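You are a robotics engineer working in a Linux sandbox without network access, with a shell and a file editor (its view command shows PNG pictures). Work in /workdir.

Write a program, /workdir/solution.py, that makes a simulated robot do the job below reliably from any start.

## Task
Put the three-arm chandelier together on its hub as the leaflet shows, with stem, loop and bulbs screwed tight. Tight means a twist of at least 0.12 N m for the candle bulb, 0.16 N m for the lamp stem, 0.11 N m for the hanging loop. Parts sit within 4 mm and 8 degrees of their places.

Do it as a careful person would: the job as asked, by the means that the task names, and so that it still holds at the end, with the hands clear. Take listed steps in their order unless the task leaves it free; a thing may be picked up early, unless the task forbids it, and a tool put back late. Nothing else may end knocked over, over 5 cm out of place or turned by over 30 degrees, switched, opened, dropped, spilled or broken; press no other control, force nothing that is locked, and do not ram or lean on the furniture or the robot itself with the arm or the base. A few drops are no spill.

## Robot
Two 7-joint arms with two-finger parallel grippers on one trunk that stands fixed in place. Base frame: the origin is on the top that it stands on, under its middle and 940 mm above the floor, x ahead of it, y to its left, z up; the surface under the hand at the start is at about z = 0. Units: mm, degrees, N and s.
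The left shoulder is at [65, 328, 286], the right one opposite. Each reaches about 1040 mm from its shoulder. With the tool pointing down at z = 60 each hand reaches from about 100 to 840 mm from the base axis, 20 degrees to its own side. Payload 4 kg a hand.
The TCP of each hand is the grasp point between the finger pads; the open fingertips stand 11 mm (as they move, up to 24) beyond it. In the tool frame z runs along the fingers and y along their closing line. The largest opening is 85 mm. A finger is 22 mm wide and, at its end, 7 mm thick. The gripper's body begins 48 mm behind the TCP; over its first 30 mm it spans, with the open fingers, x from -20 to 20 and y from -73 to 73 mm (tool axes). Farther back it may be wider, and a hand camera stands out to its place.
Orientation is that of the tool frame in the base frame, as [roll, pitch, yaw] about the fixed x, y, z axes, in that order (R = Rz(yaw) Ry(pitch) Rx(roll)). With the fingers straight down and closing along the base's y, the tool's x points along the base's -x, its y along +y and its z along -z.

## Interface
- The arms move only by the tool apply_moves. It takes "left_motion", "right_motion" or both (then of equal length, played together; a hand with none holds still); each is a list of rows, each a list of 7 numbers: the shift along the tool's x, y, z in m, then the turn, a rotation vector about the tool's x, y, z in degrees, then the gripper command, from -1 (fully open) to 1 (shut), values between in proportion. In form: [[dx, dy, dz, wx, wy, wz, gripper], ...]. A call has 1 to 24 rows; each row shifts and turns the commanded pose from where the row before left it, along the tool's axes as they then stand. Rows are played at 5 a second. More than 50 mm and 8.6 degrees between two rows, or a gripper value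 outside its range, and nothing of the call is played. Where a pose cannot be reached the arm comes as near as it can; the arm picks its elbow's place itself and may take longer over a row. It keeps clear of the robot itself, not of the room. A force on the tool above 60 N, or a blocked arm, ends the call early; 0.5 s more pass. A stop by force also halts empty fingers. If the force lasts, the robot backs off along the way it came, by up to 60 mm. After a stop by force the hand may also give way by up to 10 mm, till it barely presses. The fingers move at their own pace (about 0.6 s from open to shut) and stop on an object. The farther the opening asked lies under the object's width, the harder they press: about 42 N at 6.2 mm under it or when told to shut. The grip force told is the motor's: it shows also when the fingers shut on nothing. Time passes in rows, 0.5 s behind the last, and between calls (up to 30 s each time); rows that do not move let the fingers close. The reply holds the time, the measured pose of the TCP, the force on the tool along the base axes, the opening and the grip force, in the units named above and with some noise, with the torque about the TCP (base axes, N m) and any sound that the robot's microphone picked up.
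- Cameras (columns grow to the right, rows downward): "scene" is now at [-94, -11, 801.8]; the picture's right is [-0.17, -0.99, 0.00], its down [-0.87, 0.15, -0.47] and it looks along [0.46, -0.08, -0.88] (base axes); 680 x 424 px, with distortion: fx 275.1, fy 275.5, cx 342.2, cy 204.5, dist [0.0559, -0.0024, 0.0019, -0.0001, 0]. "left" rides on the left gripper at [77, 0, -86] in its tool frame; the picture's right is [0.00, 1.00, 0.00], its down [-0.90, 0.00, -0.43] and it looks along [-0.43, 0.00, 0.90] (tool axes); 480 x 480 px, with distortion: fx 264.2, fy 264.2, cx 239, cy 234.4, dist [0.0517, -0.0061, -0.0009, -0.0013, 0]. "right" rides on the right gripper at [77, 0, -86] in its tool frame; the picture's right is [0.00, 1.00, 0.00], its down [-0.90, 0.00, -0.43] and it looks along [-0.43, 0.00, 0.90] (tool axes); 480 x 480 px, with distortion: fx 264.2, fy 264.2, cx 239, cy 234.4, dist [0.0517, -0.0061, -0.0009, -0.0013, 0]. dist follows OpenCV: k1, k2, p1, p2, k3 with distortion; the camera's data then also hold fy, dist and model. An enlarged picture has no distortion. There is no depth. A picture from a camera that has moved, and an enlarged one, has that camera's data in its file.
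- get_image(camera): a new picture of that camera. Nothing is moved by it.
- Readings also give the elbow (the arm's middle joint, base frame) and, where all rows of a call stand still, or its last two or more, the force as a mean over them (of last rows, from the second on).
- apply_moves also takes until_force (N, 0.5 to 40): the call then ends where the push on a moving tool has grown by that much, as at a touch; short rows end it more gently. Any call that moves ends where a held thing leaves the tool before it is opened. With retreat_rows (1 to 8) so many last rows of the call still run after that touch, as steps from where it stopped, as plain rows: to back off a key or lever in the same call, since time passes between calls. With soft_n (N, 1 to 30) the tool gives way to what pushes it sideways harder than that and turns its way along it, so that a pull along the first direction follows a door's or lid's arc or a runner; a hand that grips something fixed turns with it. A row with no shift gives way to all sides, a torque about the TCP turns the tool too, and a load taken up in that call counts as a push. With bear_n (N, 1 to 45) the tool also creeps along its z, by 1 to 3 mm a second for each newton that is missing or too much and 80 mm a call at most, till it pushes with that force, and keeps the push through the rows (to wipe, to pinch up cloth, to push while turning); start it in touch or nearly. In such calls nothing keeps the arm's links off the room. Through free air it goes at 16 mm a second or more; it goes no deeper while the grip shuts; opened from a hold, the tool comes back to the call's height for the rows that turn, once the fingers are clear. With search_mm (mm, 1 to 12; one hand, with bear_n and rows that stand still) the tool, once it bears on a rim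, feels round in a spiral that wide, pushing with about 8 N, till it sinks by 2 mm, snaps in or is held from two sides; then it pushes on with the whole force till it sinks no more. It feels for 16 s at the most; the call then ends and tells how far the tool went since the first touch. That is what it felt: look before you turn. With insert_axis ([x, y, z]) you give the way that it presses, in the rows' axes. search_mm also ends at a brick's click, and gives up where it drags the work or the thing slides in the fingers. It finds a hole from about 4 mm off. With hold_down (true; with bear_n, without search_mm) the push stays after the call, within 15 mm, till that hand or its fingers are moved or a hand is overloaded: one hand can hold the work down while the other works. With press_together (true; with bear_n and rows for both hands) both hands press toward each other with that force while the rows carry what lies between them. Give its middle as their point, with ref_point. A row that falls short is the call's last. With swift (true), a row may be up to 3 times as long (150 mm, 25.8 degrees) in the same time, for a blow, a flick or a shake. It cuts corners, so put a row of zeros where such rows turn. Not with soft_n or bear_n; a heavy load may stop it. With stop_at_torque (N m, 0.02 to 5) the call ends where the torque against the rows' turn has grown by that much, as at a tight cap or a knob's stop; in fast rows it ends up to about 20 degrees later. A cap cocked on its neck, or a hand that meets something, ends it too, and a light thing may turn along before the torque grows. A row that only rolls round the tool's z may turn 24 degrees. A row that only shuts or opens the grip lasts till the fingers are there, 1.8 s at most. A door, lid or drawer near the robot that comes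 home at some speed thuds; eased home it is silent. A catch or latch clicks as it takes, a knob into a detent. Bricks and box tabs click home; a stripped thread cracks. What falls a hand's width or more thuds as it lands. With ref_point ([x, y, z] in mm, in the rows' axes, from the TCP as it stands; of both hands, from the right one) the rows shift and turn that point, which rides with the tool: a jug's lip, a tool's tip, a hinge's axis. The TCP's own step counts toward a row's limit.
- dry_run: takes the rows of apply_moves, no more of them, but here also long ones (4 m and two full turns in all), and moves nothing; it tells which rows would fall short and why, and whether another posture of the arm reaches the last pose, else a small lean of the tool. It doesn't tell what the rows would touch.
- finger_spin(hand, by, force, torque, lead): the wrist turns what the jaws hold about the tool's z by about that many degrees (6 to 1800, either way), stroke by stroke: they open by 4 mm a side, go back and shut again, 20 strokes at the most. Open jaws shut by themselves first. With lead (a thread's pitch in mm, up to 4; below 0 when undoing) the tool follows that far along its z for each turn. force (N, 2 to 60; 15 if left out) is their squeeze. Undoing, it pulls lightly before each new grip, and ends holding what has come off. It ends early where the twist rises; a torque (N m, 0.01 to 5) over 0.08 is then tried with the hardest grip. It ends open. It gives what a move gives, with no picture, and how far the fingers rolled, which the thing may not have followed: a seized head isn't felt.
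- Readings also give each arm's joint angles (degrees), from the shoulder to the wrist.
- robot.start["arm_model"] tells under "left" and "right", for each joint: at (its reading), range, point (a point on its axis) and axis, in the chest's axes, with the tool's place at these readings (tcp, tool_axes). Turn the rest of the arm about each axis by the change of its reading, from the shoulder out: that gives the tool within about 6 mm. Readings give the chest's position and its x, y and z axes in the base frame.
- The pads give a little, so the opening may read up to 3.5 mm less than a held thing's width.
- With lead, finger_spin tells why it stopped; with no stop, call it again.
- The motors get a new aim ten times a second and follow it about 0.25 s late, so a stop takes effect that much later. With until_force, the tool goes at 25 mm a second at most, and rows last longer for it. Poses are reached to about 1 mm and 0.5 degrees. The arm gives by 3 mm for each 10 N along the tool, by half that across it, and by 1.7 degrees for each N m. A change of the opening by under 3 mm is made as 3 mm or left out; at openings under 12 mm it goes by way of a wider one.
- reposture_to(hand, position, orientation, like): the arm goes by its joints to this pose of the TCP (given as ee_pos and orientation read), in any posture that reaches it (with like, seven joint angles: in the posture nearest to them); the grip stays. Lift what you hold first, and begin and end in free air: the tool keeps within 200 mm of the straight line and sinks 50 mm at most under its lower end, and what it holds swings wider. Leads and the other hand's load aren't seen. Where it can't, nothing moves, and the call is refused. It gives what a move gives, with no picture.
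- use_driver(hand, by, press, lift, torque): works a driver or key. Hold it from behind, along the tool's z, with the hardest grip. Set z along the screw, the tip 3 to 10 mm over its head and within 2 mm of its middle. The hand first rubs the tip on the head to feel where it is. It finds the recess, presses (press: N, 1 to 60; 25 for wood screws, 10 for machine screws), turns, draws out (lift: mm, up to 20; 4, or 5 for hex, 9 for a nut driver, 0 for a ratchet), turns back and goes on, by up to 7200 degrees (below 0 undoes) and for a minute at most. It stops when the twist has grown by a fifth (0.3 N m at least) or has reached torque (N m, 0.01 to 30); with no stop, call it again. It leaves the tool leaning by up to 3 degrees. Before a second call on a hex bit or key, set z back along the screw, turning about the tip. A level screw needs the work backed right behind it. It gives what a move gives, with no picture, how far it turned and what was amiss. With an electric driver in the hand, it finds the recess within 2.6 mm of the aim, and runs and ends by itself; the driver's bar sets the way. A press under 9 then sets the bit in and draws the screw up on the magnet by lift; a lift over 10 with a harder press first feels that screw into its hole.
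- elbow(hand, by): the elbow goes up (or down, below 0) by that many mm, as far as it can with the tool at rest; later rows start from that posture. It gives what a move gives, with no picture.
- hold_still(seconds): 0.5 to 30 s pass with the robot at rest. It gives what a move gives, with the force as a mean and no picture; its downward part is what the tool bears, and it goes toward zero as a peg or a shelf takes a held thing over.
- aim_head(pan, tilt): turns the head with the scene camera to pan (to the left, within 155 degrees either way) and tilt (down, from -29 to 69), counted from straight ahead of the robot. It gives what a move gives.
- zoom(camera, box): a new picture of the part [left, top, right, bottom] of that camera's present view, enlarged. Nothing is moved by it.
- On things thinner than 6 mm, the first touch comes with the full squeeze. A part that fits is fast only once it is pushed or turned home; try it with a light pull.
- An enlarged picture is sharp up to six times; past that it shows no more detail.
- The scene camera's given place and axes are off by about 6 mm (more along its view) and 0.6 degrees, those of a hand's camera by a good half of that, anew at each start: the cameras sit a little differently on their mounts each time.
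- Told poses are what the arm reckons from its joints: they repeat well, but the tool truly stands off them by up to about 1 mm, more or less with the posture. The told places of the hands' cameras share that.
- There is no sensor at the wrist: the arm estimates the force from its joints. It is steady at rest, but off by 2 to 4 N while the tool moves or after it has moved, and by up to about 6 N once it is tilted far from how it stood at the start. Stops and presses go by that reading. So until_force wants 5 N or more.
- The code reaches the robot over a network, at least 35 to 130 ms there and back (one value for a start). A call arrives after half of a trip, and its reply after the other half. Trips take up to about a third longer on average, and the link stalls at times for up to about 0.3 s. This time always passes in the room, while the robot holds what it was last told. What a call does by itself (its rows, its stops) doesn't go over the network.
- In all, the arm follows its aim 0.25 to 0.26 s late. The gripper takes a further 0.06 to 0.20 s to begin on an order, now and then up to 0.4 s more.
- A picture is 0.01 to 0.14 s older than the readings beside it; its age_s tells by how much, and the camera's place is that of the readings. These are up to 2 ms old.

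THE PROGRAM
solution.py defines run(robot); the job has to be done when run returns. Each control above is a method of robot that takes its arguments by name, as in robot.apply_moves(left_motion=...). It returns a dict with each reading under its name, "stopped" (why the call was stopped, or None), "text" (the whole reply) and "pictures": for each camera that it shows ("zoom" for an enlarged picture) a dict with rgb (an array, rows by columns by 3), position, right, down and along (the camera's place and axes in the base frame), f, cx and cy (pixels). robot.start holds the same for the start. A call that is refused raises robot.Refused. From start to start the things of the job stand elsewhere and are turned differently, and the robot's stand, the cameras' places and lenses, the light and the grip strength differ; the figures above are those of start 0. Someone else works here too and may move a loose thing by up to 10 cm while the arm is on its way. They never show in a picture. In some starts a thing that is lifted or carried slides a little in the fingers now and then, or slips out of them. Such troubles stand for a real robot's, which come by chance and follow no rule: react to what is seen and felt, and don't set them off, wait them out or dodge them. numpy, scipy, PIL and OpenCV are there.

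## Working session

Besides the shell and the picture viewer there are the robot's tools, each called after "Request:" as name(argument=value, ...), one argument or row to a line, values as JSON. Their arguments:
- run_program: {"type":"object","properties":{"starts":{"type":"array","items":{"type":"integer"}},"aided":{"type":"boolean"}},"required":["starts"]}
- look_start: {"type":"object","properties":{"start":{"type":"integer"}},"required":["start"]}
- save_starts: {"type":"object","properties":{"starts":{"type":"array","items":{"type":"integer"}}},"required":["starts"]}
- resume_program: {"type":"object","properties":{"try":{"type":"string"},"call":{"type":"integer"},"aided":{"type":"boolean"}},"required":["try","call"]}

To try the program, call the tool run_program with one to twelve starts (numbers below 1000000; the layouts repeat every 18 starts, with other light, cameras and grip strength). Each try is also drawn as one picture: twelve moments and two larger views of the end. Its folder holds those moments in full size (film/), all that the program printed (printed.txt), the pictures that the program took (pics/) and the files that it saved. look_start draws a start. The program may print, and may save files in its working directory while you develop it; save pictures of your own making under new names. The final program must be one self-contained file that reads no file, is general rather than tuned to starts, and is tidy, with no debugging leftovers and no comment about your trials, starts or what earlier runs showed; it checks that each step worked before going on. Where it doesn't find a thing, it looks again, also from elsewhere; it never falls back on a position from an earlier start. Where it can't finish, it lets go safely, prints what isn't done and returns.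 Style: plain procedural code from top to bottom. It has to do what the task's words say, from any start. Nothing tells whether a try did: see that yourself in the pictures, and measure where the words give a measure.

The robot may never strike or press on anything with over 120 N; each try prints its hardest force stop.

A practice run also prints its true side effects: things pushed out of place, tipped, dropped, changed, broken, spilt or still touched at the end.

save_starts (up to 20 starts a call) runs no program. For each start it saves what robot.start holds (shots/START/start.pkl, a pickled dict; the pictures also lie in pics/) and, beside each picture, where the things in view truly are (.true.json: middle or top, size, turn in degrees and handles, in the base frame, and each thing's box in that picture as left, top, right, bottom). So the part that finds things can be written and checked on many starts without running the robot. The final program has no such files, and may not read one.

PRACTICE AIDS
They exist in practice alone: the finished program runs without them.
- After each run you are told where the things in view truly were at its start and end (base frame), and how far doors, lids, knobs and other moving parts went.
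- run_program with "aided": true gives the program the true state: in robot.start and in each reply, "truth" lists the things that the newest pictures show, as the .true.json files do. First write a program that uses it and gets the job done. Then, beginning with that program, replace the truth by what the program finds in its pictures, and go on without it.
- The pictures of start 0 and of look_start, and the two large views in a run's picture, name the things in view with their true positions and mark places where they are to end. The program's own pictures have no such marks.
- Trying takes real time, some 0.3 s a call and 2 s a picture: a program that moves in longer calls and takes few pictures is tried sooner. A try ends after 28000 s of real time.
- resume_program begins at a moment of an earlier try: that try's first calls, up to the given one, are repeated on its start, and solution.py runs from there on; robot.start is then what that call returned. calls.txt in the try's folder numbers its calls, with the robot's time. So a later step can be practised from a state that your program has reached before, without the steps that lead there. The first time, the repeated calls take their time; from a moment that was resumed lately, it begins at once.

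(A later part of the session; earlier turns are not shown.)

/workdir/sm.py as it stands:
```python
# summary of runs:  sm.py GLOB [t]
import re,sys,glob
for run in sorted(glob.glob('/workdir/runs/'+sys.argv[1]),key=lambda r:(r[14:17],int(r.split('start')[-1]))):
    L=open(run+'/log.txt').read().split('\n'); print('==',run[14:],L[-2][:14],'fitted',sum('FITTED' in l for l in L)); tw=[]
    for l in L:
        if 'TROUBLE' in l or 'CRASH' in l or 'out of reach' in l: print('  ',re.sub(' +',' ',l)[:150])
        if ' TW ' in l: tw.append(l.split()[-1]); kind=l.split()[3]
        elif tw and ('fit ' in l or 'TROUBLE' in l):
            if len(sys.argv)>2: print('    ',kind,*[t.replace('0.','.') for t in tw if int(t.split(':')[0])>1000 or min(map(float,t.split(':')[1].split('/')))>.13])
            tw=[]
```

Request:
run_program(
  starts=[0,1,3,4,5,6,7,8,9,10,11,12],
  aided=true,
)

```text
start 0: the program ran to its end; ended at 1152 s after 1136 calls; force stops 0; side effects: none; picture: runs/028_start0/film.png
truly, at the start (base frame, mm): lamp arm middle [188.0, 143.0, 14.0], turned 137.0 degrees; drip cup middle [163.0, -206.0, 12.0], turned 111.0 degrees; candle sleeve middle [171.0, -390.0, 23.0], turned -168.0 degrees; lamp arm middle [343.0, 225.0, 23.0], turned 49.0 degrees; drip cup middle [310.0, -196.0, 15.0], turned -92.0 degrees; candle sleeve middle [274.0, -131.0, 23.0], turned 148.0 degrees; lamp arm middle [601.0, 117.0, 10.0], turned 123.0 degrees; drip cup middle [389.0, -137.0, 12.0], turned 137.0 degrees; candle sleeve middle [557.0, -233.0, 13.0], turned -92.0 degrees; hub cover middle [421.0, 309.0, 17.0], turned -9.0 degrees; candle bulb middle [420.0, -244.0, 26.0], turned -120.0 degrees; candle bulb middle [297.0, -286.0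, 26.0], turned 93.0 degrees; candle bulb middle [504.0, -347.0, 26.0], turned -72.0 degrees; lamp stem middle [497.0, -161.0, 25.0], turned 115.0 degrees; hanging loop middle [441.0, -306.0, 17.0], turned -101.0 degrees; lamp hub middle [357.0, 2.0, 73.0], turned -92.0 degrees
truly, at the end (base frame, mm): lamp arm middle [286.0, 4.0, 100.0], turned 178.0 degrees; drip cup middle [163.0, -206.0, 12.0], turned 111.0 degrees; candle sleeve middle [171.0, -390.0, 23.0], turned -168.0 degrees; lamp arm middle [394.0, 62.0, 100.0], turned 58.0 degrees; drip cup middle [310.0, -196.0, 15.0], turned -92.0 degrees; candle sleeve middle [274.0, -131.0, 23.0], turned 148.0 degrees; lamp arm middle [390.0, -60.0, 100.0], turned -62.0 degrees; drip cup middle [389.0, -137.0, 12.0], turned 137.0 degrees; candle sleeve middle [557.0, -233.0, 13.0], turned -92.0 degrees; hub cover middle [357.0, 2.0, 98.0], turned 133.0 degrees; candle bulb middle [420.0, -244.0, 26.0], turned -120.0 degrees; candle bulb middle [297.0, -286.0, 26.0], turned 93.0 degrees; candle bulb middle [504.0, -347.0, 26.0], turned -72.0 degrees; lamp stem middle [497.0, -161.0, 25.0], turned 115.0 degrees; hanging loop middle [441.0, -306.0, 17.0], turned -101.0 degrees; mug middle [458.0, 629.0, 47.0], turned 108.0 degrees
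truly, parts that move: kettle lid turns from 0 (shut) to 82 (open) degrees: -0 at the start, -0 to -0 on the way, -0 at the end
Setback: the arm does not go onto its seat.
Setback: reposture_to was refused: it found no way there; nothing moved.
Setback: the arm does not go onto its seat.
Setback: reposture_to was refused: it found no way there; nothing moved.
Setback: the arm has to be gripped anew.
Setback: the arm has slid in the fingers.
Setback: the arm does not go onto its seat.
Setback: the cover has slid in the fingers.
Setback: the cover slipped out of the fingers.
Setback: no loose cover is to be seen.
Setback: no loose cover is to be seen.
Setback: no loose cover is to be seen.
Setback: no loose cover is to be seen.
Setback: no loose cover is to be seen.
Setback: no loose cover is to be seen.
Setback: no hand can get at the cover.
Setback: no hand can get at the cover.
Setback: no hand can get at the cover.
Setback: no hand can get at the cover.
Setback: no hand can get at the cover.
Setback: no hand can get at the cover.
Not done, these parts are not fitted: cover, stem, loop, cup, cup, cup, sleeve, sleeve, sleeve, bulb, bulb, bulb.

start 1: the program ran to its end; ended at 1738 s after 1376 calls; force stops 0; side effects: none; picture: runs/028_start1/film.png
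truly, at the start (base frame, mm): lamp arm middle [158.0, 104.0, 17.0], turned 122.0 degrees; drip cup middle [228.0, -260.0, 15.0], turned -79.0 degrees; candle sleeve middle [163.0, -262.0, 23.0], turned -42.0 degrees; lamp arm middle [276.0, 214.0, 36.0], turned -170.0 degrees; candle sleeve middle [363.0, -387.0, 32.0], turned 177.0 degrees; lamp arm middle [423.0, -35.0, 16.0], turned 16.0 degrees; drip cup middle [408.0, -251.0, 15.0], turned 51.0 degrees; candle sleeve middle [460.0, -444.0, 32.0], turned -3.0 degrees; hub cover middle [333.0, 84.0, 17.0], turned 174.0 degrees; candle bulb middle [307.0, -381.0, 26.0], turned -31.0 degrees; candle bulb middle [133.0, -281.0, 17.0], turned 173.0 degrees; candle bulb middle [505.0, -371.0, 26.0], turned -136.0 degrees; lamp stem middle [502.0, -453.0, 25.0], turned 120.0 degrees; hanging loop middle [438.0, -361.0, 17.0], turned 77.0 degrees; lamp hub middle [357.0, -98.0, 73.0], turned -92.0 degrees; lamp leaflet middle [709.0, -355.0, 184.0], turned -92.0 degrees
truly, at the end (base frame, mm): lamp arm middle [287.0, -95.0, 101.0], turned 177.0 degrees; drip cup middle [424.0, -4.0, 98.0], turned -129.0 degrees; candle sleeve middle [406.0, -202.0, 119.0], turned -101.0 degrees; lamp arm middle [387.0, -162.0, 101.0], turned -65.0 degrees; drip cup middle [406.0, -202.0, 98.0], turned -19.0 degrees; candle sleeve middle [242.0, -92.0, 119.0], turned -130.0 degrees; lamp arm middle [398.0, -41.0, 101.0], turned 54.0 degrees; drip cup middle [243.0, -92.0, 98.0], turned 72.0 degrees; candle sleeve middle [424.0, -4.0, 119.0], turned 45.0 degrees; hub cover middle [358.0, -98.0, 98.0], turned 140.0 degrees; candle bulb middle [242.0, -92.0, 173.0], turned 75.0 degrees; candle bulb middle [406.0, -203.0, 173.0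], turned 21.0 degrees; candle bulb middle [424.0, -5.0, 173.0], turned -122.0 degrees; lamp stem middle [357.0, -98.0, 162.0], turned 122.0 degrees; hanging loop middle [357.0, -98.0, 233.0], turned 36.0 degrees; mug middle [458.0, 529.0, 47.0], turned 108.0 degrees
truly, parts that move: kettle lid turns from 0 (shut) to 82 (open) degrees: -0 at the start, -0 to -0 on the way, -0 at the end
Setback: the sleeve is no longer where it was.
Setback: reposture_to was refused: it found no way there; nothing moved.
The chandelier is assembled.

start 3: the program ran to its end; ended at 2224 s after 1834 calls; force stops 0; side effects: none; picture: runs/028_start3/film.png
truly, at the start (base frame, mm): lamp arm middle [460.0, -9.0, 16.0], turned 39.0 degrees; drip cup middle [178.0, -146.0, 15.0], turned -102.0 degrees; candle sleeve middle [541.0, -321.0, 23.0], turned 159.0 degrees; lamp arm middle [284.0, 260.0, 19.0], turned 70.0 degrees; drip cup middle [296.0, -133.0, 15.0], turned -164.0 degrees; candle sleeve middle [498.0, -235.0, 32.0], turned -84.0 degrees; lamp arm middle [374.0, 324.0, 22.0], turned -83.0 degrees; drip cup middle [449.0, -174.0, 15.0], turned 163.0 degrees; candle sleeve middle [335.0, -240.0, 32.0], turned 49.0 degrees; hub cover middle [211.0, 260.0, 17.0], turned -4.0 degrees; candle bulb middle [253.0, -228.0, 26.0], turned 27.0 degrees; candle bulb middle [401.0, -359.0, 26.0], turned -141.0 degrees; candle bulb middle [306.0, -325.0, 26.0], turned -155.0 degrees; lamp stem middle [229.0, -317.0, 24.0], turned -30.0 degrees; hanging loop middle [416.0, -298.0, 17.0], turned 47.0 degrees; lamp hub middle [357.0, 2.0, 73.0], turned -92.0 degrees
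truly, at the end (base frame, mm): lamp arm middle [287.0, 6.0, 101.0], turned 176.0 degrees; drip cup middle [243.0, 10.0, 98.0], turned 50.0 degrees; candle sleeve middle [242.0, 10.0, 119.0], turned 38.0 degrees; lamp arm middle [388.0, -61.0, 101.0], turned -64.0 degrees; drip cup middle [423.0, 95.0, 98.0], turned 51.0 degrees; candle sleeve middle [423.0, 95.0, 119.0], turned -43.0 degrees; lamp arm middle [397.0, 59.0, 101.0], turned 55.0 degrees; drip cup middle [407.0, -102.0, 98.0], turned -141.0 degrees; candle sleeve middle [407.0, -102.0, 119.0], turned 98.0 degrees; hub cover middle [356.0, 1.0, 98.0], turned -3.0 degrees; candle bulb middle [408.0, -102.0, 173.0], turned 117.0 degrees; candle bulb middle [423.0, 96.0, 173.0], turned 152.0 degrees; candle bulb middle [242.0, 9.0, 173.0], turned -88.0 degrees; lamp stem middle [357.0, 2.0, 162.0], turned -93.0 degrees; hanging loop middle [357.0, 2.0, 233.0], turned 28.0 degrees; mug middle [458.0, 629.0, 47.0], turned 108.0 degrees
truly, parts that move: kettle lid turns from 0 (shut) to 82 (open) degrees: -0 at the start, -0 to -0 on the way, -0 at the end
Setback: the arm does not go onto its seat.
Setback: the arm does not go onto its seat.
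Setback: reposture_to was refused: it found no way there; nothing moved.
Setback: the arm does not go onto its seat.
Setback: the arm has to be gripped anew.
Setback: the stem has to be gripped anew.
Setback: reposture_to was refused: it found no way there; nothing moved.
Setback: the stem has slid in the fingers.
Setback: reposture_to was refused: it found no way there; nothing moved.
Setback: the stem has to be gripped anew.
The chandelier is assembled.

start 4: the program ran to its end; ended at 1823 s after 1340 calls; force stops 0; side effects: none; picture: runs/028_start4/film.png
truly, at the start (base frame, mm): lamp arm middle [365.0, 170.0, 19.0], turned -169.0 degrees; drip cup middle [216.0, -141.0, 15.0], turned 174.0 degrees; candle sleeve middle [498.0, -155.0, 32.0], turned -21.0 degrees; lamp arm middle [355.0, 410.0, 10.0], turned -20.0 degrees; drip cup middle [538.0, -283.0, 14.0], turned -180.0 degrees; candle sleeve middle [158.0, -275.0, 23.0], turned 66.0 degrees; lamp arm middle [545.0, 174.0, 15.0], turned 177.0 degrees; drip cup middle [436.0, -351.0, 15.0], turned -65.0 degrees; candle sleeve middle [336.0, -103.0, 13.0], turned -4.0 degrees; hub cover middle [271.0, 119.0, 17.0], turned 10.0 degrees; candle bulb middle [278.0, -293.0, 26.0], turned -42.0 degrees; candle bulb middle [342.0, -218.0, 26.0], turned 17.0 degrees; candle bulb middle [378.0, -401.0, 17.0], turned -79.0 degrees; lamp stem middle [533.0, -212.0, 25.0], turned -42.0 degrees; hanging loop middle [335.0, -317.0, 17.0], turned 51.0 degrees; lamp hub middle [357.0, 2.0, 73.0], turned -92.0 degrees
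truly, at the end (base frame, mm): lamp arm middle [287.0, 8.0, 101.0], turned 174.0 degrees; drip cup middle [410.0, -100.0, 98.0], turned -49.0 degrees; candle sleeve middle [422.0, 97.0, 119.0], turned 38.0 degrees; lamp arm middle [389.0, -60.0, 101.0], turned -63.0 degrees; drip cup middle [243.0, 13.0, 98.0], turned 49.0 degrees; candle sleeve middle [243.0, 13.0, 119.0], turned -22.0 degrees; lamp arm middle [396.0, 60.0, 101.0], turned 55.0 degrees; drip cup middle [422.0, 97.0, 98.0], turned -27.0 degrees; candle sleeve middle [410.0, -100.0, 119.0], turned 52.0 degrees; hub cover middle [357.0, 2.0, 98.0], turned -68.0 degrees; candle bulb middle [242.0, 13.0, 173.0], turned 39.0 degrees; candle bulb middle [422.0, 97.0, 173.0], turned 164.0 degrees; candle bulb middle [410.0, -100.0, 173.0], turned 159.0 degrees; lamp stem middle [357.0, 2.0, 162.0], turned 84.0 degrees; hanging loop middle [357.0, 2.0, 233.0], turned 44.0 degrees; mug middle [458.0, 629.0, 47.0], turned 108.0 degrees
truly, parts that move: kettle lid turns from 0 (shut) to 82 (open) degrees: -0 at the start, -0 to -0 on the way, -0 at the end
Setback: the loop has slid in the fingers.
Setback: reposture_to was refused: it found no way there; nothing moved.
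Setback: the bulb has slid in the fingers.
Setback: the bulb has slid in the fingers.
The chandelier is assembled.

start 5: the program ran to its end; ended at 1858 s after 1451 calls; force stops 0; side effects: none; picture: runs/028_start5/film.png
truly, at the start (base frame, mm): lamp arm middle [171.0, 186.0, 13.0], turned 64.0 degrees; drip cup middle [244.0, -272.0, 15.0], turned -68.0 degrees; candle sleeve middle [365.0, -364.0, 32.0], turned -31.0 degrees; lamp arm middle [371.0, 300.0, 60.0], turned -90.0 degrees; drip cup middle [305.0, -172.0, 15.0], turned -65.0 degrees; candle sleeve middle [239.0, -152.0, 32.0], turned -90.0 degrees; lamp arm middle [484.0, 358.0, 18.0], turned 140.0 degrees; drip cup middle [385.0, -141.0, 13.0], turned 169.0 degrees; candle sleeve middle [528.0, -222.0, 32.0], turned 106.0 degrees; hub cover middle [383.0, 146.0, 17.0], turned 75.0 degrees; candle bulb middle [160.0, -139.0, 17.0], turned -164.0 degrees; candle bulb middle [427.0, -352.0, 26.0], turned -173.0 degrees; candle bulb middle [547.0, -304.0, 17.0], turned 155.0 degrees; lamp stem middle [445.0, -241.0, 25.0], turned 150.0 degrees; hanging loop middle [272.0, -364.0, 17.0], turned -135.0 degrees; lamp hub middle [357.0, 2.0, 73.0], turned -92.0 degrees
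truly, at the end (base frame, mm): lamp arm middle [287.0, 5.0, 101.0], turned 177.0 degrees; drip cup middle [422.0, 97.0, 98.0], turned -52.0 degrees; candle sleeve middle [405.0, -102.0, 119.0], turned 1.0 degrees; lamp arm middle [396.0, 59.0, 101.0], turned 55.0 degrees; drip cup middle [405.0, -103.0, 98.0], turned -20.0 degrees; candle sleeve middle [242.0, 7.0, 119.0], turned -39.0 degrees; lamp arm middle [387.0, -62.0, 101.0], turned -66.0 degrees; drip cup middle [242.0, 7.0, 98.0], turned -163.0 degrees; candle sleeve middle [422.0, 96.0, 119.0], turned 123.0 degrees; hub cover middle [357.0, 2.0, 98.0], turned -158.0 degrees; candle bulb middle [405.0, -103.0, 173.0], turned 136.0 degrees; candle bulb middle [422.0, 97.0, 173.0], turned 79.0 degrees; candle bulb middle [242.0, 7.0, 173.0], turned 46.0 degrees; lamp stem middle [357.0, 2.0, 162.0], turned 96.0 degrees; hanging loop middle [357.0, 2.0, 233.0], turned 37.0 degrees; mug middle [458.0, 629.0, 47.0], turned 108.0 degrees
truly, parts that move: kettle lid turns from 0 (shut) to 82 (open) degrees: -0 at the start, -0 to -0 on the way, -0 at the end
Setback: reposture_to was refused: it found no way there; nothing moved.
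Setback: the cup slipped out of the fingers.
Setback: the cup has slid in the fingers.
Setback: the cup has slid in the fingers.
Setback: the bulb is no longer where it was.
Setback: the bulb has slid in the fingers.
The chandelier is assembled.

start 6: the program ran to its end; ended at 1852 s after 1420 calls; force stops 0; side effects: none; picture: runs/028_start6/film.png
truly, at the start (base frame, mm): lamp arm middle [148.0, 390.0, 10.0], turned 42.0 degrees; drip cup middle [477.0, -299.0, 15.0], turned -157.0 degrees; candle sleeve middle [177.0, -274.0, 32.0], turned 8.0 degrees; lamp arm middle [374.0, 125.0, 17.0], turned -175.0 degrees; drip cup middle [310.0, -196.0, 15.0], turned -92.0 degrees; candle sleeve middle [242.0, -219.0, 32.0], turned -105.0 degrees; lamp arm middle [365.0, 342.0, 23.0], turned 46.0 degrees; drip cup middle [167.0, -127.0, 11.0], turned 89.0 degrees; candle sleeve middle [242.0, -366.0, 32.0], turned -80.0 degrees; hub cover middle [211.0, 125.0, 15.0], turned 166.0 degrees; candle bulb middle [255.0, -307.0, 26.0], turned 36.0 degrees; candle bulb middle [340.0, -348.0, 34.0], turned -32.0 degrees; candle bulb middle [467.0, -410.0, 17.0], turned -27.0 degrees; lamp stem middle [446.0, -179.0, 25.0], turned 29.0 degrees; hanging loop middle [514.0, -220.0, 17.0], turned 147.0 degrees; lamp hub middle [357.0, 2.0, 73.0], turned -92.0 degrees
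truly, at the end (base frame, mm): lamp arm middle [387.0, -62.0, 101.0], turned -66.0 degrees; drip cup middle [243.0, 9.0, 98.0], turned 141.0 degrees; candle sleeve middle [406.0, -102.0, 119.0], turned -41.0 degrees; lamp arm middle [398.0, 59.0, 101.0], turned 54.0 degrees; drip cup middle [424.0, 95.0, 98.0], turned -118.0 degrees; candle sleeve middle [243.0, 9.0, 119.0], turned 147.0 degrees; lamp arm middle [287.0, 6.0, 101.0], turned 176.0 degrees; drip cup middle [406.0, -102.0, 98.0], turned 148.0 degrees; candle sleeve middle [424.0, 95.0, 119.0], turned 138.0 degrees; hub cover middle [358.0, 2.0, 98.0], turned 106.0 degrees; candle bulb middle [243.0, 9.0, 173.0], turned 84.0 degrees; candle bulb middle [406.0, -103.0, 173.0], turned 102.0 degrees; candle bulb middle [424.0, 95.0, 173.0], turned -22.0 degrees; lamp stem middle [357.0, 2.0, 162.0], turned 99.0 degrees; hanging loop middle [357.0, 2.0, 233.0], turned 37.0 degrees; mug middle [458.0, 629.0, 47.0], turned 108.0 degrees
truly, parts that move: kettle lid turns from 0 (shut) to 82 (open) degrees: -0 at the start, -0 to -0 on the way, -0 at the end
Setback: the arm has slid in the fingers.
Setback: reposture_to was refused: it found no way there; nothing moved.
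Setback: the loop has slid in the fingers.
Setback: the fingers missed the cup.
Setback: reposture_to was refused: it found no way there; nothing moved.
The chandelier is assembled.

start 7: the program ran to its end; ended at 1757 s after 1354 calls; force stops 0; side effects: none; picture: runs/028_start7/film.png
truly, at the start (base frame, mm): lamp arm middle [323.0, 224.0, 19.0], turned -10.0 degrees; drip cup middle [219.0, -153.0, 15.0], turned 93.0 degrees; candle sleeve middle [393.0, -275.0, 32.0], turned 131.0 degrees; lamp arm middle [137.0, 365.0, 13.0], turned -63.0 degrees; drip cup middle [399.0, -143.0, 14.0], turned 97.0 degrees; candle sleeve middle [472.0, -111.0, 13.0], turned -178.0 degrees; lamp arm middle [439.0, 175.0, 19.0], turned 58.0 degrees; drip cup middle [335.0, -266.0, 15.0], turned -179.0 degrees; candle sleeve middle [556.0, -255.0, 13.0], turned -92.0 degrees; hub cover middle [201.0, 214.0, 17.0], turned 96.0 degrees; candle bulb middle [136.0, -253.0, 17.0], turned 132.0 degrees; candle bulb middle [466.0, -312.0, 26.0], turned 122.0 degrees; candle bulb middle [516.0, -123.0, 17.0], turned 152.0 degrees; lamp stem middle [349.0, -397.0, 17.0], turned -94.0 degrees; hanging loop middle [530.0, -311.0, 13.0], turned -134.0 degrees; lamp hub middle [357.0, 2.0, 73.0], turned -92.0 degrees
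truly, at the end (base frame, mm): lamp arm middle [287.0, 6.0, 101.0], turned 176.0 degrees; drip cup middle [243.0, 9.0, 98.0], turned 18.0 degrees; candle sleeve middle [424.0, 95.0, 119.0], turned -170.0 degrees; lamp arm middle [390.0, -61.0, 101.0], turned -63.0 degrees; drip cup middle [410.0, -100.0, 98.0], turned 107.0 degrees; candle sleeve middle [410.0, -100.0, 119.0], turned -78.0 degrees; lamp arm middle [397.0, 59.0, 101.0], turned 54.0 degrees; drip cup middle [424.0, 95.0, 98.0], turned -145.0 degrees; candle sleeve middle [243.0, 8.0, 119.0], turned -100.0 degrees; hub cover middle [357.0, 1.0, 98.0], turned 99.0 degrees; candle bulb middle [410.0, -101.0, 173.0], turned -23.0 degrees; candle bulb middle [424.0, 96.0, 173.0], turned 159.0 degrees; candle bulb middle [242.0, 8.0, 173.0], turned 114.0 degrees; lamp stem middle [357.0, 2.0, 162.0], turned -82.0 degrees; hanging loop middle [357.0, 2.0, 233.0], turned 44.0 degrees; mug middle [458.0, 629.0, 47.0], turned 108.0 degrees
truly, parts that move: kettle lid turns from 0 (shut) to 82 (open) degrees: -0 at the start, -0 to -0 on the way, -0 at the end
Setback: the arm has slid in the fingers.
The chandelier is assembled.

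start 8: the program ran to its end; ended at 1803 s after 1291 calls; force stops 0; side effects: none; picture: runs/028_start8/film.png
truly, at the start (base frame, mm): lamp arm middle [107.0, 56.0, 10.0], turned 81.0 degrees; drip cup middle [412.0, -385.0, 15.0], turned -142.0 degrees; candle sleeve middle [241.0, -354.0, 32.0], turned 133.0 degrees; lamp arm middle [365.0, 186.0, 60.0], turned -88.0 degrees; drip cup middle [316.0, -267.0, 15.0], turned 139.0 degrees; candle sleeve middle [342.0, -494.0, 23.0], turned -15.0 degrees; lamp arm middle [470.0, 190.0, 60.0], turned -88.0 degrees; drip cup middle [403.0, -253.0, 15.0], turned -85.0 degrees; candle sleeve middle [526.0, -289.0, 32.0], turned 178.0 degrees; hub cover middle [445.0, 65.0, 17.0], turned -157.0 degrees; candle bulb middle [148.0, -401.0, 18.0], turned 108.0 degrees; candle bulb middle [304.0, -385.0, 26.0], turned 87.0 degrees; candle bulb middle [429.0, -515.0, 17.0], turned -61.0 degrees; lamp stem middle [514.0, -451.0, 25.0], turned 45.0 degrees; hanging loop middle [546.0, -387.0, 12.0], turned 99.0 degrees; lamp hub middle [357.0, -98.0, 73.0], turned -92.0 degrees
truly, at the end (base frame, mm): lamp arm middle [388.0, -161.0, 101.0], turned -65.0 degrees; drip cup middle [242.0, -88.0, 98.0], turned -105.0 degrees; candle sleeve middle [427.0, -6.0, 119.0], turned 34.0 degrees; lamp arm middle [287.0, -92.0, 101.0], turned 175.0 degrees; drip cup middle [407.0, -201.0, 98.0], turned -161.0 degrees; candle sleeve middle [243.0, -88.0, 119.0], turned -48.0 degrees; lamp arm middle [398.0, -42.0, 101.0], turned 52.0 degrees; drip cup middle [426.0, -7.0, 98.0], turned 8.0 degrees; candle sleeve middle [407.0, -201.0, 119.0], turned -175.0 degrees; hub cover middle [357.0, -98.0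, 98.0], turned 23.0 degrees; candle bulb middle [426.0, -6.0, 173.0], turned -22.0 degrees; candle bulb middle [407.0, -202.0, 173.0], turned 86.0 degrees; candle bulb middle [242.0, -88.0, 173.0], turned 81.0 degrees; lamp stem middle [357.0, -98.0, 162.0], turned 46.0 degrees; hanging loop middle [357.0, -98.0, 233.0], turned 41.0 degrees; mug middle [458.0, 529.0, 47.0], turned 108.0 degrees
truly, parts that move: kettle lid turns from 0 (shut) to 82 (open) degrees: -0 at the start, -0 to -0 on the way, -0 at the end
Setback: the arm has slid in the fingers.
Setback: reposture_to was refused: it found no way there; nothing moved.
Setback: the bulb has slid in the fingers.
The chandelier is assembled.

start 9: the program ran to its end; ended at 1810 s after 1340 calls; force stops 0; side effects: none; picture: runs/028_start9/film.png
truly, at the start (base frame, mm): lamp arm middle [202.0, 141.0, 19.0], turned 121.0 degrees; drip cup middle [201.0, -335.0, 15.0], turned 101.0 degrees; lamp arm middle [334.0, 108.0, 19.0], turned 144.0 degrees; drip cup middle [459.0, -464.0, 15.0], turned 87.0 degrees; candle sleeve middle [342.0, -354.0, 32.0], turned -24.0 degrees; lamp arm middle [190.0, 202.0, 19.0], turned -71.0 degrees; drip cup middle [398.0, -280.0, 15.0], turned -5.0 degrees; candle sleeve middle [265.0, -383.0, 32.0], turned 165.0 degrees; hub cover middle [530.0, 18.0, 17.0], turned -173.0 degrees; candle bulb middle [249.0, -470.0, 26.0], turned 122.0 degrees; candle bulb middle [397.0, -410.0, 26.0], turned 103.0 degrees; candle bulb middle [275.0, -284.0, 26.0], turned 7.0 degrees; lamp stem middle [448.0, -194.0, 16.0], turned -59.0 degrees; hanging loop middle [523.0, -441.0, 16.0], turned -132.0 degrees; lamp hub middle [357.0, -98.0, 73.0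], turned -92.0 degrees; lamp arm board middle [364.0, 138.0, 20.0], turned -89.0 degrees
truly, at the end (base frame, mm): lamp arm middle [388.0, -161.0, 101.0], turned -65.0 degrees; drip cup middle [406.0, -201.0, 98.0], turned 144.0 degrees; candle sleeve middle [406.0, -201.0, 119.0], turned -51.0 degrees; lamp arm middle [397.0, -40.0, 101.0], turned 55.0 degrees; drip cup middle [423.0, -3.0, 98.0], turned -30.0 degrees; candle sleeve middle [422.0, -4.0, 119.0], turned 19.0 degrees; lamp arm middle [287.0, -95.0, 101.0], turned 178.0 degrees; drip cup middle [242.0, -93.0, 98.0], turned -161.0 degrees; candle sleeve middle [243.0, -93.0, 119.0], turned 7.0 degrees; hub cover middle [358.0, -98.0, 98.0], turned 171.0 degrees; candle bulb middle [407.0, -202.0, 173.0], turned 138.0 degrees; candle bulb middle [423.0, -4.0, 173.0], turned -131.0 degrees; candle bulb middle [242.0, -93.0, 173.0], turned 64.0 degrees; lamp stem middle [357.0, -98.0, 162.0], turned -133.0 degrees; hanging loop middle [357.0, -98.0, 233.0], turned 44.0 degrees; mug middle [458.0, 529.0, 47.0], turned 108.0 degrees
truly, parts that move: kettle lid turns from 0 (shut) to 82 (open) degrees: -0 at the start, -0 to -0 on the way, -0 at the end
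Setback: the cup does not go onto its seat.
Setback: reposture_to was refused: it found no way there; nothing moved.
The chandelier is assembled.

start 10: the program ran to its end; ended at 1979 s after 1543 calls; force stops 0; side effects: none; picture: runs/028_start10/film.png
truly, at the start (base frame, mm): lamp arm middle [110.0, 240.0, 10.0], turned -76.0 degrees; drip cup middle [227.0, -229.0, 12.0], turned -26.0 degrees; candle sleeve middle [201.0, -298.0, 32.0], turned -71.0 degrees; lamp arm middle [583.0, 55.0, 13.0], turned 143.0 degrees; drip cup middle [330.0, -314.0, 15.0], turned 81.0 degrees; candle sleeve middle [558.0, -318.0, 13.0], turned -93.0 degrees; lamp arm middle [481.0, 254.0, 19.0], turned 179.0 degrees; drip cup middle [410.0, -358.0, 15.0], turned 132.0 degrees; hub cover middle [404.0, 149.0, 17.0], turned -88.0 degrees; candle bulb middle [219.0, -381.0, 26.0], turned -82.0 degrees; candle bulb middle [209.0, -466.0, 52.0], turned 128.0 degrees; candle bulb middle [401.0, -261.0, 26.0], turned -41.0 degrees; lamp stem middle [442.0, -448.0, 25.0], turned -10.0 degrees; hanging loop middle [512.0, -415.0, 17.0], turned -136.0 degrees; lamp hub middle [357.0, -98.0, 73.0], turned -92.0 degrees; tumbler middle [482.0, 358.0, 46.0], turned -92.0 degrees
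truly, at the end (base frame, mm): lamp arm middle [389.0, -161.0, 101.0], turned -64.0 degrees; drip cup middle [409.0, -201.0, 98.0], turned 131.0 degrees; candle sleeve middle [421.0, -3.0, 119.0], turned -132.0 degrees; lamp arm middle [287.0, -93.0, 101.0], turned 175.0 degrees; drip cup middle [421.0, -3.0, 98.0], turned 60.0 degrees; candle sleeve middle [243.0, -89.0, 119.0], turned -71.0 degrees; lamp arm middle [396.0, -40.0, 101.0], turned 56.0 degrees; drip cup middle [243.0, -89.0, 98.0], turned -174.0 degrees; candle sleeve middle [409.0, -201.0, 119.0], turned 128.0 degrees; hub cover middle [357.0, -98.0, 98.0], turned 79.0 degrees; candle bulb middle [409.0, -201.0, 173.0], turned 121.0 degrees; candle bulb middle [421.0, -2.0, 173.0], turned -63.0 degrees; candle bulb middle [242.0, -88.0, 173.0], turned 36.0 degrees; lamp stem middle [357.0, -98.0, 162.0], turned 31.0 degrees; hanging loop middle [357.0, -98.0, 233.0], turned 36.0 degrees; mug middle [458.0, 529.0, 47.0], turned 108.0 degrees
truly, parts that move: kettle lid turns from 0 (shut) to 82 (open) degrees: -0 at the start, -0 to -0 on the way, -0 at the end
Setback: the arm has slid in the fingers.
Setback: reposture_to was refused: it found no way there; nothing moved.
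Setback: the arm has slid in the fingers.
Setback: reposture_to was refused: it found no way there; nothing moved.
Setback: the arm has to be gripped anew.
Setback: reposture_to was refused: it found no way there; nothing moved.
Setback: the fingers missed the cover.
Setback: reposture_to was refused: it found no way there; nothing moved.
Setback: the cup has slid in the fingers.
Setback: reposture_to was refused: it found no way there; nothing moved.
The chandelier is assembled.

start 11: the program ran to its end; ended at 2145 s after 1816 calls; force stops 0; side effects: none; picture: runs/028_start11/film.png
truly, at the start (base frame, mm): lamp arm middle [200.0, 220.0, 19.0], turned 105.0 degrees; drip cup middle [219.0, -189.0, 15.0], turned -94.0 degrees; candle sleeve middle [314.0, -379.0, 32.0], turned -50.0 degrees; lamp arm middle [445.0, 299.0, 23.0], turned 96.0 degrees; drip cup middle [380.0, -185.0, 15.0], turned 88.0 degrees; candle sleeve middle [202.0, -269.0, 32.0], turned 55.0 degrees; lamp arm middle [351.0, 110.0, 17.0], turned 153.0 degrees; drip cup middle [310.0, -273.0, 15.0], turned -169.0 degrees; candle sleeve middle [482.0, -380.0, 32.0], turned -90.0 degrees; hub cover middle [189.0, 118.0, 14.0], turned 140.0 degrees; candle bulb middle [294.0, -113.0, 17.0], turned 176.0 degrees; candle bulb middle [397.0, -296.0, 27.0], turned 138.0 degrees; candle bulb middle [173.0, -351.0, 26.0], turned 159.0 degrees; lamp stem middle [514.0, -259.0, 25.0], turned -131.0 degrees; hanging loop middle [527.0, -160.0, 13.0], turned 96.0 degrees; lamp hub middle [357.0, 2.0, 73.0], turned -92.0 degrees
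truly, at the end (base frame, mm): lamp arm middle [388.0, -61.0, 101.0], turned -64.0 degrees; drip cup middle [424.0, 95.0, 98.0], turned -81.0 degrees; candle sleeve middle [407.0, -101.0, 119.0], turned -10.0 degrees; lamp arm middle [287.0, 9.0, 101.0], turned 173.0 degrees; drip cup middle [243.0, 15.0, 98.0], turned 21.0 degrees; candle sleeve middle [424.0, 95.0, 119.0], turned -8.0 degrees; lamp arm middle [398.0, 59.0, 101.0], turned 54.0 degrees; drip cup middle [407.0, -101.0, 98.0], turned -179.0 degrees; candle sleeve middle [243.0, 15.0, 119.0], turned -56.0 degrees; hub cover middle [358.0, 2.0, 98.0], turned -146.0 degrees; candle bulb middle [243.0, 15.0, 173.0], turned 69.0 degrees; candle bulb middle [407.0, -102.0, 173.0], turned 100.0 degrees; candle bulb middle [424.0, 95.0, 173.0], turned -114.0 degrees; lamp stem middle [357.0, 2.0, 162.0], turned 101.0 degrees; hanging loop middle [357.0, 2.0, 233.0], turned 37.0 degrees; mug middle [458.0, 629.0, 47.0], turned 108.0 degrees
truly, parts that move: kettle lid turns from 0 (shut) to 82 (open) degrees: -0 at the start, -0 to -0 on the way, -0 at the end
Setback: the arm has slid in the fingers.
Setback: the arm does not go onto its seat.
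Setback: the arm does not go onto its seat.
Setback: reposture_to was refused: it found no way there; nothing moved.
Setback: reposture_to was refused: it found no way there; nothing moved.
Setback: the left arm cannot bring the cover to its seat.
Setback: the left arm cannot bring the cover to its seat.
Setback: the cover has to be gripped anew.
Setback: reposture_to was refused: it found no way there; nothing moved.
Setback: the left arm did not arrive: it fell short.
Setback: reposture_to was refused: it found no way there; nothing moved.
Setback: the cover has to be gripped anew.
Setback: the fingers missed the cover.
The chandelier is assembled.

start 12: the program ran to its end; ended at 2077 s after 1582 calls; force stops 0; side effects: none; picture: runs/028_start12/film.png
truly, at the start (base frame, mm): lamp arm middle [352.0, 298.0, 19.0], turned 109.0 degrees; drip cup middle [191.0, -138.0, 14.0], turned 138.0 degrees; candle sleeve middle [176.0, -281.0, 32.0], turned 163.0 degrees; lamp arm middle [468.0, 232.0, 19.0], turned 100.0 degrees; drip cup middle [282.0, -214.0, 15.0], turned 15.0 degrees; candle sleeve middle [270.0, -101.0, 13.0], turned 178.0 degrees; lamp arm middle [598.0, 207.0, 12.0], turned 125.0 degrees; drip cup middle [422.0, -178.0, 15.0], turned 68.0 degrees; candle sleeve middle [525.0, -249.0, 32.0], turned -17.0 degrees; hub cover middle [193.0, 193.0, 17.0], turned 165.0 degrees; candle bulb middle [265.0, -373.0, 26.0], turned 37.0 degrees; candle bulb middle [439.0, -368.0, 26.0], turned -84.0 degrees; candle bulb middle [355.0, -346.0, 26.0], turned -40.0 degrees; lamp stem middle [528.0, -319.0, 25.0], turned -70.0 degrees; hanging loop middle [178.0, -368.0, 15.0], turned 51.0 degrees; lamp hub middle [357.0,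 2.0, 73.0], turned -92.0 degrees
truly, at the end (base frame, mm): lamp arm middle [287.0, 8.0, 101.0], turned 174.0 degrees; drip cup middle [243.0, 13.0, 98.0], turned -74.0 degrees; candle sleeve middle [243.0, 13.0, 119.0], turned 77.0 degrees; lamp arm middle [388.0, -61.0, 101.0], turned -63.0 degrees; drip cup middle [423.0, 96.0, 98.0], turned -18.0 degrees; candle sleeve middle [423.0, 96.0, 119.0], turned -12.0 degrees; lamp arm middle [397.0, 59.0, 101.0], turned 54.0 degrees; drip cup middle [408.0, -101.0, 98.0], turned -155.0 degrees; candle sleeve middle [409.0, -101.0, 119.0], turned -12.0 degrees; hub cover middle [356.0, 2.0, 98.0], turned -98.0 degrees; candle bulb middle [423.0, 96.0, 173.0], turned 30.0 degrees; candle bulb middle [409.0, -101.0, 173.0], turned 85.0 degrees; candle bulb middle [242.0, 13.0, 173.0], turned 54.0 degrees; lamp stem middle [357.0, 2.0, 162.0], turned 103.0 degrees; hanging loop middle [357.0, 2.0, 233.0], turned 145.0 degrees; mug middle [458.0, 629.0, 47.0], turned 108.0 degrees
truly, parts that move: kettle lid turns from 0 (shut) to 82 (open) degrees: -0 at the start, -0 to -0 on the way, -0 at the end
Setback: the loop has to be gripped anew.
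Setback: the loop has slid in the fingers.
Setback: the fingers missed the cup.
Setback: reposture_to was refused: it found no way there; nothing moved.
Setback: reposture_to was refused: it found no way there; nothing moved.
The chandelier is assembled.
```

```bash
cd /workdir; rm -rf runs/028*/pics; python3 sm.py '028*' t
```

```text
== 028_start0 [1133 1152] >  fitted 3
   [295 338] TROUBLE the arm does not go onto its seat
   [297 342] TROUBLE reposture_to was refused: it found no way there; nothing moved
   [361 378] TROUBLE the arm does not go onto its seat
   [363 383] TROUBLE reposture_to was refused: it found no way there; nothing moved
   [374 402] TROUBLE the arm has to be gripped anew
   [556 606] TROUBLE the arm has slid in the fingers
   [640 671] TROUBLE the arm does not go onto its seat
   [713 733] TROUBLE the cover has slid in the fingers
   [714 733] TROUBLE the cover slipped out of the fingers
   [777 784] TROUBLE no loose cover is to be seen
   [837 844] TROUBLE no loose cover is to be seen
   [897 916] TROUBLE no loose cover is to be seen
   [955 968] TROUBLE no loose cover is to be seen
   [1015 1032] TROUBLE no loose cover is to be seen
   [1075 1098] TROUBLE no loose cover is to be seen
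   [1133 1152] TROUBLE no hand can get at the cover
   [1133 1152] TROUBLE no hand can get at the cover
   [1133 1152] TROUBLE no hand can get at the cover
   [1133 1152] TROUBLE no hand can get at the cover
   [1133 1152] TROUBLE no hand can get at the cover
   [1133 1152] TROUBLE no hand can get at the cover
== 028_start1 [1375 1738]    fitted 15
     stem 1050:.07/.01 1104:.28/.32 1107:.24/.25
     loop 1080:.09/.04 1086:.42/.51 1089:.57/.54
   [694 854] TROUBLE the sleeve is no longer where it was
   [987 1164] TROUBLE reposture_to was refused: it found no way there; nothing moved
     bulb 1050:.03/-.07 1068:.26/.10 1074:.24/.31 1077:.21/.27
     bulb 1050:-.03/.01 1074:.24/.21 1077:.21/.17
     bulb 1050:.09/-.10 1110:.18/.11 1116:.17/.17 1119:.19/.27
== 028_start3 [1831 2224]    fitted 15
   [324 345] TROUBLE the arm does not go onto its seat
   [415 397] TROUBLE the arm does not go onto its seat
   [417 402] TROUBLE reposture_to was refused: it found no way there; nothing moved
   [465 430] TROUBLE the arm does not go onto its seat
   [476 452] TROUBLE the arm has to be gripped anew
   [772 773] TROUBLE the stem has to be gripped anew
   [851 851] TROUBLE reposture_to was refused: it found no way there; nothing moved
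   [861 862] TROUBLE the stem has slid in the fingers
   [863 864] TROUBLE reposture_to was refused: it found no way there; nothing moved
   [873 882] TROUBLE the stem has to be gripped anew
     stem 1050:.01/.03 1098:.32/.29 1101:.37/.37
     loop 1080:.09/.08 1086:.26/.25 1089:.27/.43
     bulb 1050:.02/.02 1086:.25/.33 1089:.23/.17
     bulb 1050:.01/.01 1068:.19/.12 1074:.20/.23 1083:.27/.26
     bulb 1050:.01/.02 1056:.18/.04 1062:.15/.10 1074:.17/.15 1077:.19/.20
== 028_start4 [1339 1822]    fitted 15
     stem 1050:.07/.09 1086:.22/.10 1092:.28/.15 1098:.26/.23 1101:.27/.28
   [539 696] TROUBLE the loop has slid in the fingers
     loop 1071:.14/.15 1074:.14/.17
   [747 992] TROUBLE reposture_to was refused: it found no way there; nothing moved
     bulb 1050:.11/.01 1074:.22/.18 1077:.15/.16
     bulb 1050:.04/.02 1086:.54/.59 1089:.69/.69
   [1212 1620] TROUBLE the bulb has slid in the fingers
   [1224 1635] TROUBLE the bulb has slid in the fingers
     bulb 1050:.06/.02 1158:.15/.04 1164:.28/.16 1167:.24/.19
== 028_start5 [1449 1858]    fitted 15
   [190 240] TROUBLE reposture_to was refused: it found no way there; nothing moved
     stem 1050:.09/.11 1098:.24/.27 1104:.24/.35
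     loop 1077:.14/.24 1080:.07/.06 1083:.42/.36
   [611 806] TROUBLE the cup slipped out of the fingers
   [710 907] TROUBLE the cup has slid in the fingers
   [726 922] TROUBLE the cup has slid in the fingers
     bulb 1050:.07/.00 1080:.32/.28 1083:.50/.43
   [1145 1428] TROUBLE the bulb is no longer where it was
     bulb 1035:.24/.00 1050:-.01/.02 1062:.16/.15 1071:.14/.15
   [1346 1693] TROUBLE the bulb has slid in the fingers
     bulb 1050:.05/-.04 1062:.18/.07 1074:.20/.20 1077:.21/.27
== 028_start6 [1418 1852]    fitted 15
   [172 228] TROUBLE the arm has slid in the fingers
   [395 458] TROUBLE reposture_to was refused: it found no way there; nothing moved
     stem 1047:-.01/.16 1095:.36/.21 1098:.27/.31
   [596 732] TROUBLE the loop has slid in the fingers
     loop 1080:.17/.24 1083:.33/.30
   [679 881] TROUBLE the fingers missed the cup
   [978 1202] TROUBLE reposture_to was refused: it found no way there; nothing moved
     bulb 1050:.07/-.03 1062:.15/.10 1068:.18/.06 1086:.54/.53 1089:.45/.43
     bulb 1050:.02/.11 1074:.18/.13 1080:.14/.39 1086:.49/.52
     bulb 1050:.08/-.03 1068:.15/.07 1074:.19/.26 1077:.21/.10 1080:.17/.34
== 028_start7 [1354 1757]    fitted 15
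   [314 370] TROUBLE the arm has slid in the fingers
     stem 1050:.05/.01 1098:.18/.19 1101:.28/.36
     loop 1071:.14/.14 1077:.14/.18
     bulb 1050:-.05/.02 1086:.47/.59 1089:.56/.57
     bulb 1050:.05/.06 1068:.15/.10 1074:.14/.14 1086:.34/.37
     bulb 1050:-.10/.04 1068:.17/.09 1080:.16/.19 1083:.18/.19
== 028_start8 [1290 1803]    fitted 15
   [219 278] TROUBLE the arm has slid in the fingers
     stem 150:.16/.14 1050:.17/.11 1104:.26/.30 1107:.47/.40
     loop 1059:.15/.05 1071:.23/.11 1077:.14/.09 1080:.19/.14 1083:.19/.31
   [882 1152] TROUBLE reposture_to was refused: it found no way there; nothing moved
     bulb 1050:.08/.12 1068:.21/.01 1074:.20/.00 1086:.18/.08 1092:.17/.14 1098:.25/.19 1101:.19/.25
   [1064 1424] TROUBLE the bulb has slid in the fingers
     bulb 1050:.07/.16 1080:.20/.07 1092:.19/.13 1098:.52/.41 1101:.86/.93
     bulb 1050:-.02/.09 1056:.28/.03 1068:.18/.37 1086:.66/.65 1089:.64/.59
== 028_start9 [1339 1810]    fitted 15
     stem 1050:.09/.10 1092:.32/.11 1098:.22/.17 1104:.27/.19 1107:.28/.30
     loop 1077:.17/.26 1083:.20/.27
   [683 924] TROUBLE the cup does not go onto its seat
   [956 1233] TROUBLE reposture_to was refused: it found no way there; nothing moved
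     bulb 1050:-.04/-.03 1098:.25/.34 1104:.25/.34
     bulb 1050:-.07/-.01 1068:.21/.14 1071:.15/.15
     bulb 1050:-.04/-.06 1074:.30/.25 1077:.15/.18
== 028_start10 [1538 1979]    fitted 15
   [219 285] TROUBLE the arm has slid in the fingers
   [292 361] TROUBLE reposture_to was refused: it found no way there; nothing moved
   [302 374] TROUBLE the arm has slid in the fingers
   [304 377] TROUBLE reposture_to was refused: it found no way there; nothing moved
   [320 400] TROUBLE the arm has to be gripped anew
   [401 494] TROUBLE reposture_to was refused: it found no way there; nothing moved
   [479 569] TROUBLE the fingers missed the cover
   [562 651] TROUBLE reposture_to was refused: it found no way there; nothing moved
     stem 1050:.10/.02 1098:.27/.25 1101:.35/.33
     loop 1053:.14/-.01 1077:.17/.19 1080:.17/.17
   [858 1102] TROUBLE the cup has slid in the fingers
   [966 1213] TROUBLE reposture_to was refused: it found no way there; nothing moved
     bulb 150:.15/.14 1050:-.07/.02 1074:.17/.18 1077:.17/.25
     bulb 1050:-.12/.05 1092:.16/.09 1110:.20/.38 1116:.21/.32
     bulb 1050:.05/.08 1062:.18/.11 1068:.17/.11 1074:.38/.21 1077:.29/.26
== 028_start11 [1812 2145]    fitted 15
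   [183 229] TROUBLE the arm has slid in the fingers
   [322 355] TROUBLE the arm does not go onto its seat
   [409 410] TROUBLE the arm does not go onto its seat
   [462 462] TROUBLE reposture_to was refused: it found no way there; nothing moved
   [546 547] TROUBLE reposture_to was refused: it found no way there; nothing moved
   [569 551] TROUBLE the left arm cannot bring the cover to its seat
   [590 551] TROUBLE the left arm cannot bring the cover to its seat
   [599 573] TROUBLE the cover has to be gripped anew
   [680 665] TROUBLE reposture_to was refused: it found no way there; nothing moved
   [700 675] . apply_moves l {'left_motion': 19} [358.2 91.7 290.1] F [-0.2 1.5 -1.3] M [-0.47 -0.21 0.05] w 57.5 g 31.7 j7 -175.5 ['left hand out of rea
   [700 675] TROUBLE the left arm did not arrive: it fell short
   [702 679] TROUBLE reposture_to was refused: it found no way there; nothing moved
   [711 697] TROUBLE the cover has to be gripped anew
   [790 779] TROUBLE the fingers missed the cover
     stem 1050:-.24/-.05 1104:.20/.20 1107:.37/.29
     loop 1080:.07/.16 1086:.34/.33 1089:.59/.51
     bulb 1035:.23/-.02 1041:.16/.01 1050:-.07/.02 1086:.45/.59 1089:.41/.56
     bulb 1050:-.04/-.07 1062:.15/.18 1080:.15/.17 1083:.48/.52
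     bulb 1050:-.11/-.09 1062:.24/.06 1074:.18/.23 1086:.22/.34
== 028_start12 [1580 2077]    fitted 15
     stem 1050:-.08/.07 1110:.34/.36 1113:.55/.50
   [555 695] TROUBLE the loop has to be gripped anew
   [672 835] TROUBLE the loop has slid in the fingers
     loop 1071:.14/.30 1074:.14/.09 1077:.16/.20
   [760 979] TROUBLE the fingers missed the cup
   [1113 1363] TROUBLE reposture_to was refused: it found no way there; nothing moved
     bulb 1047:.15/.26 1050:.09/.00 1053:.22/.02 1065:.16/.00 1119:.20/.14 1122:.14/.05 1128:.28/.21
     bulb 1050:-.02/.03 1068:.15/.12 1074:.19/.13 1086:.32/.52 1089:.43/.45
   [1446 1862] TROUBLE reposture_to was refused: it found no way there; nothing moved
     bulb 1050:.13/.01 1056:.17/.00 1068:.22/.02 1122:.15/-.02 1158:.24/.32 1167:.35/.14
```

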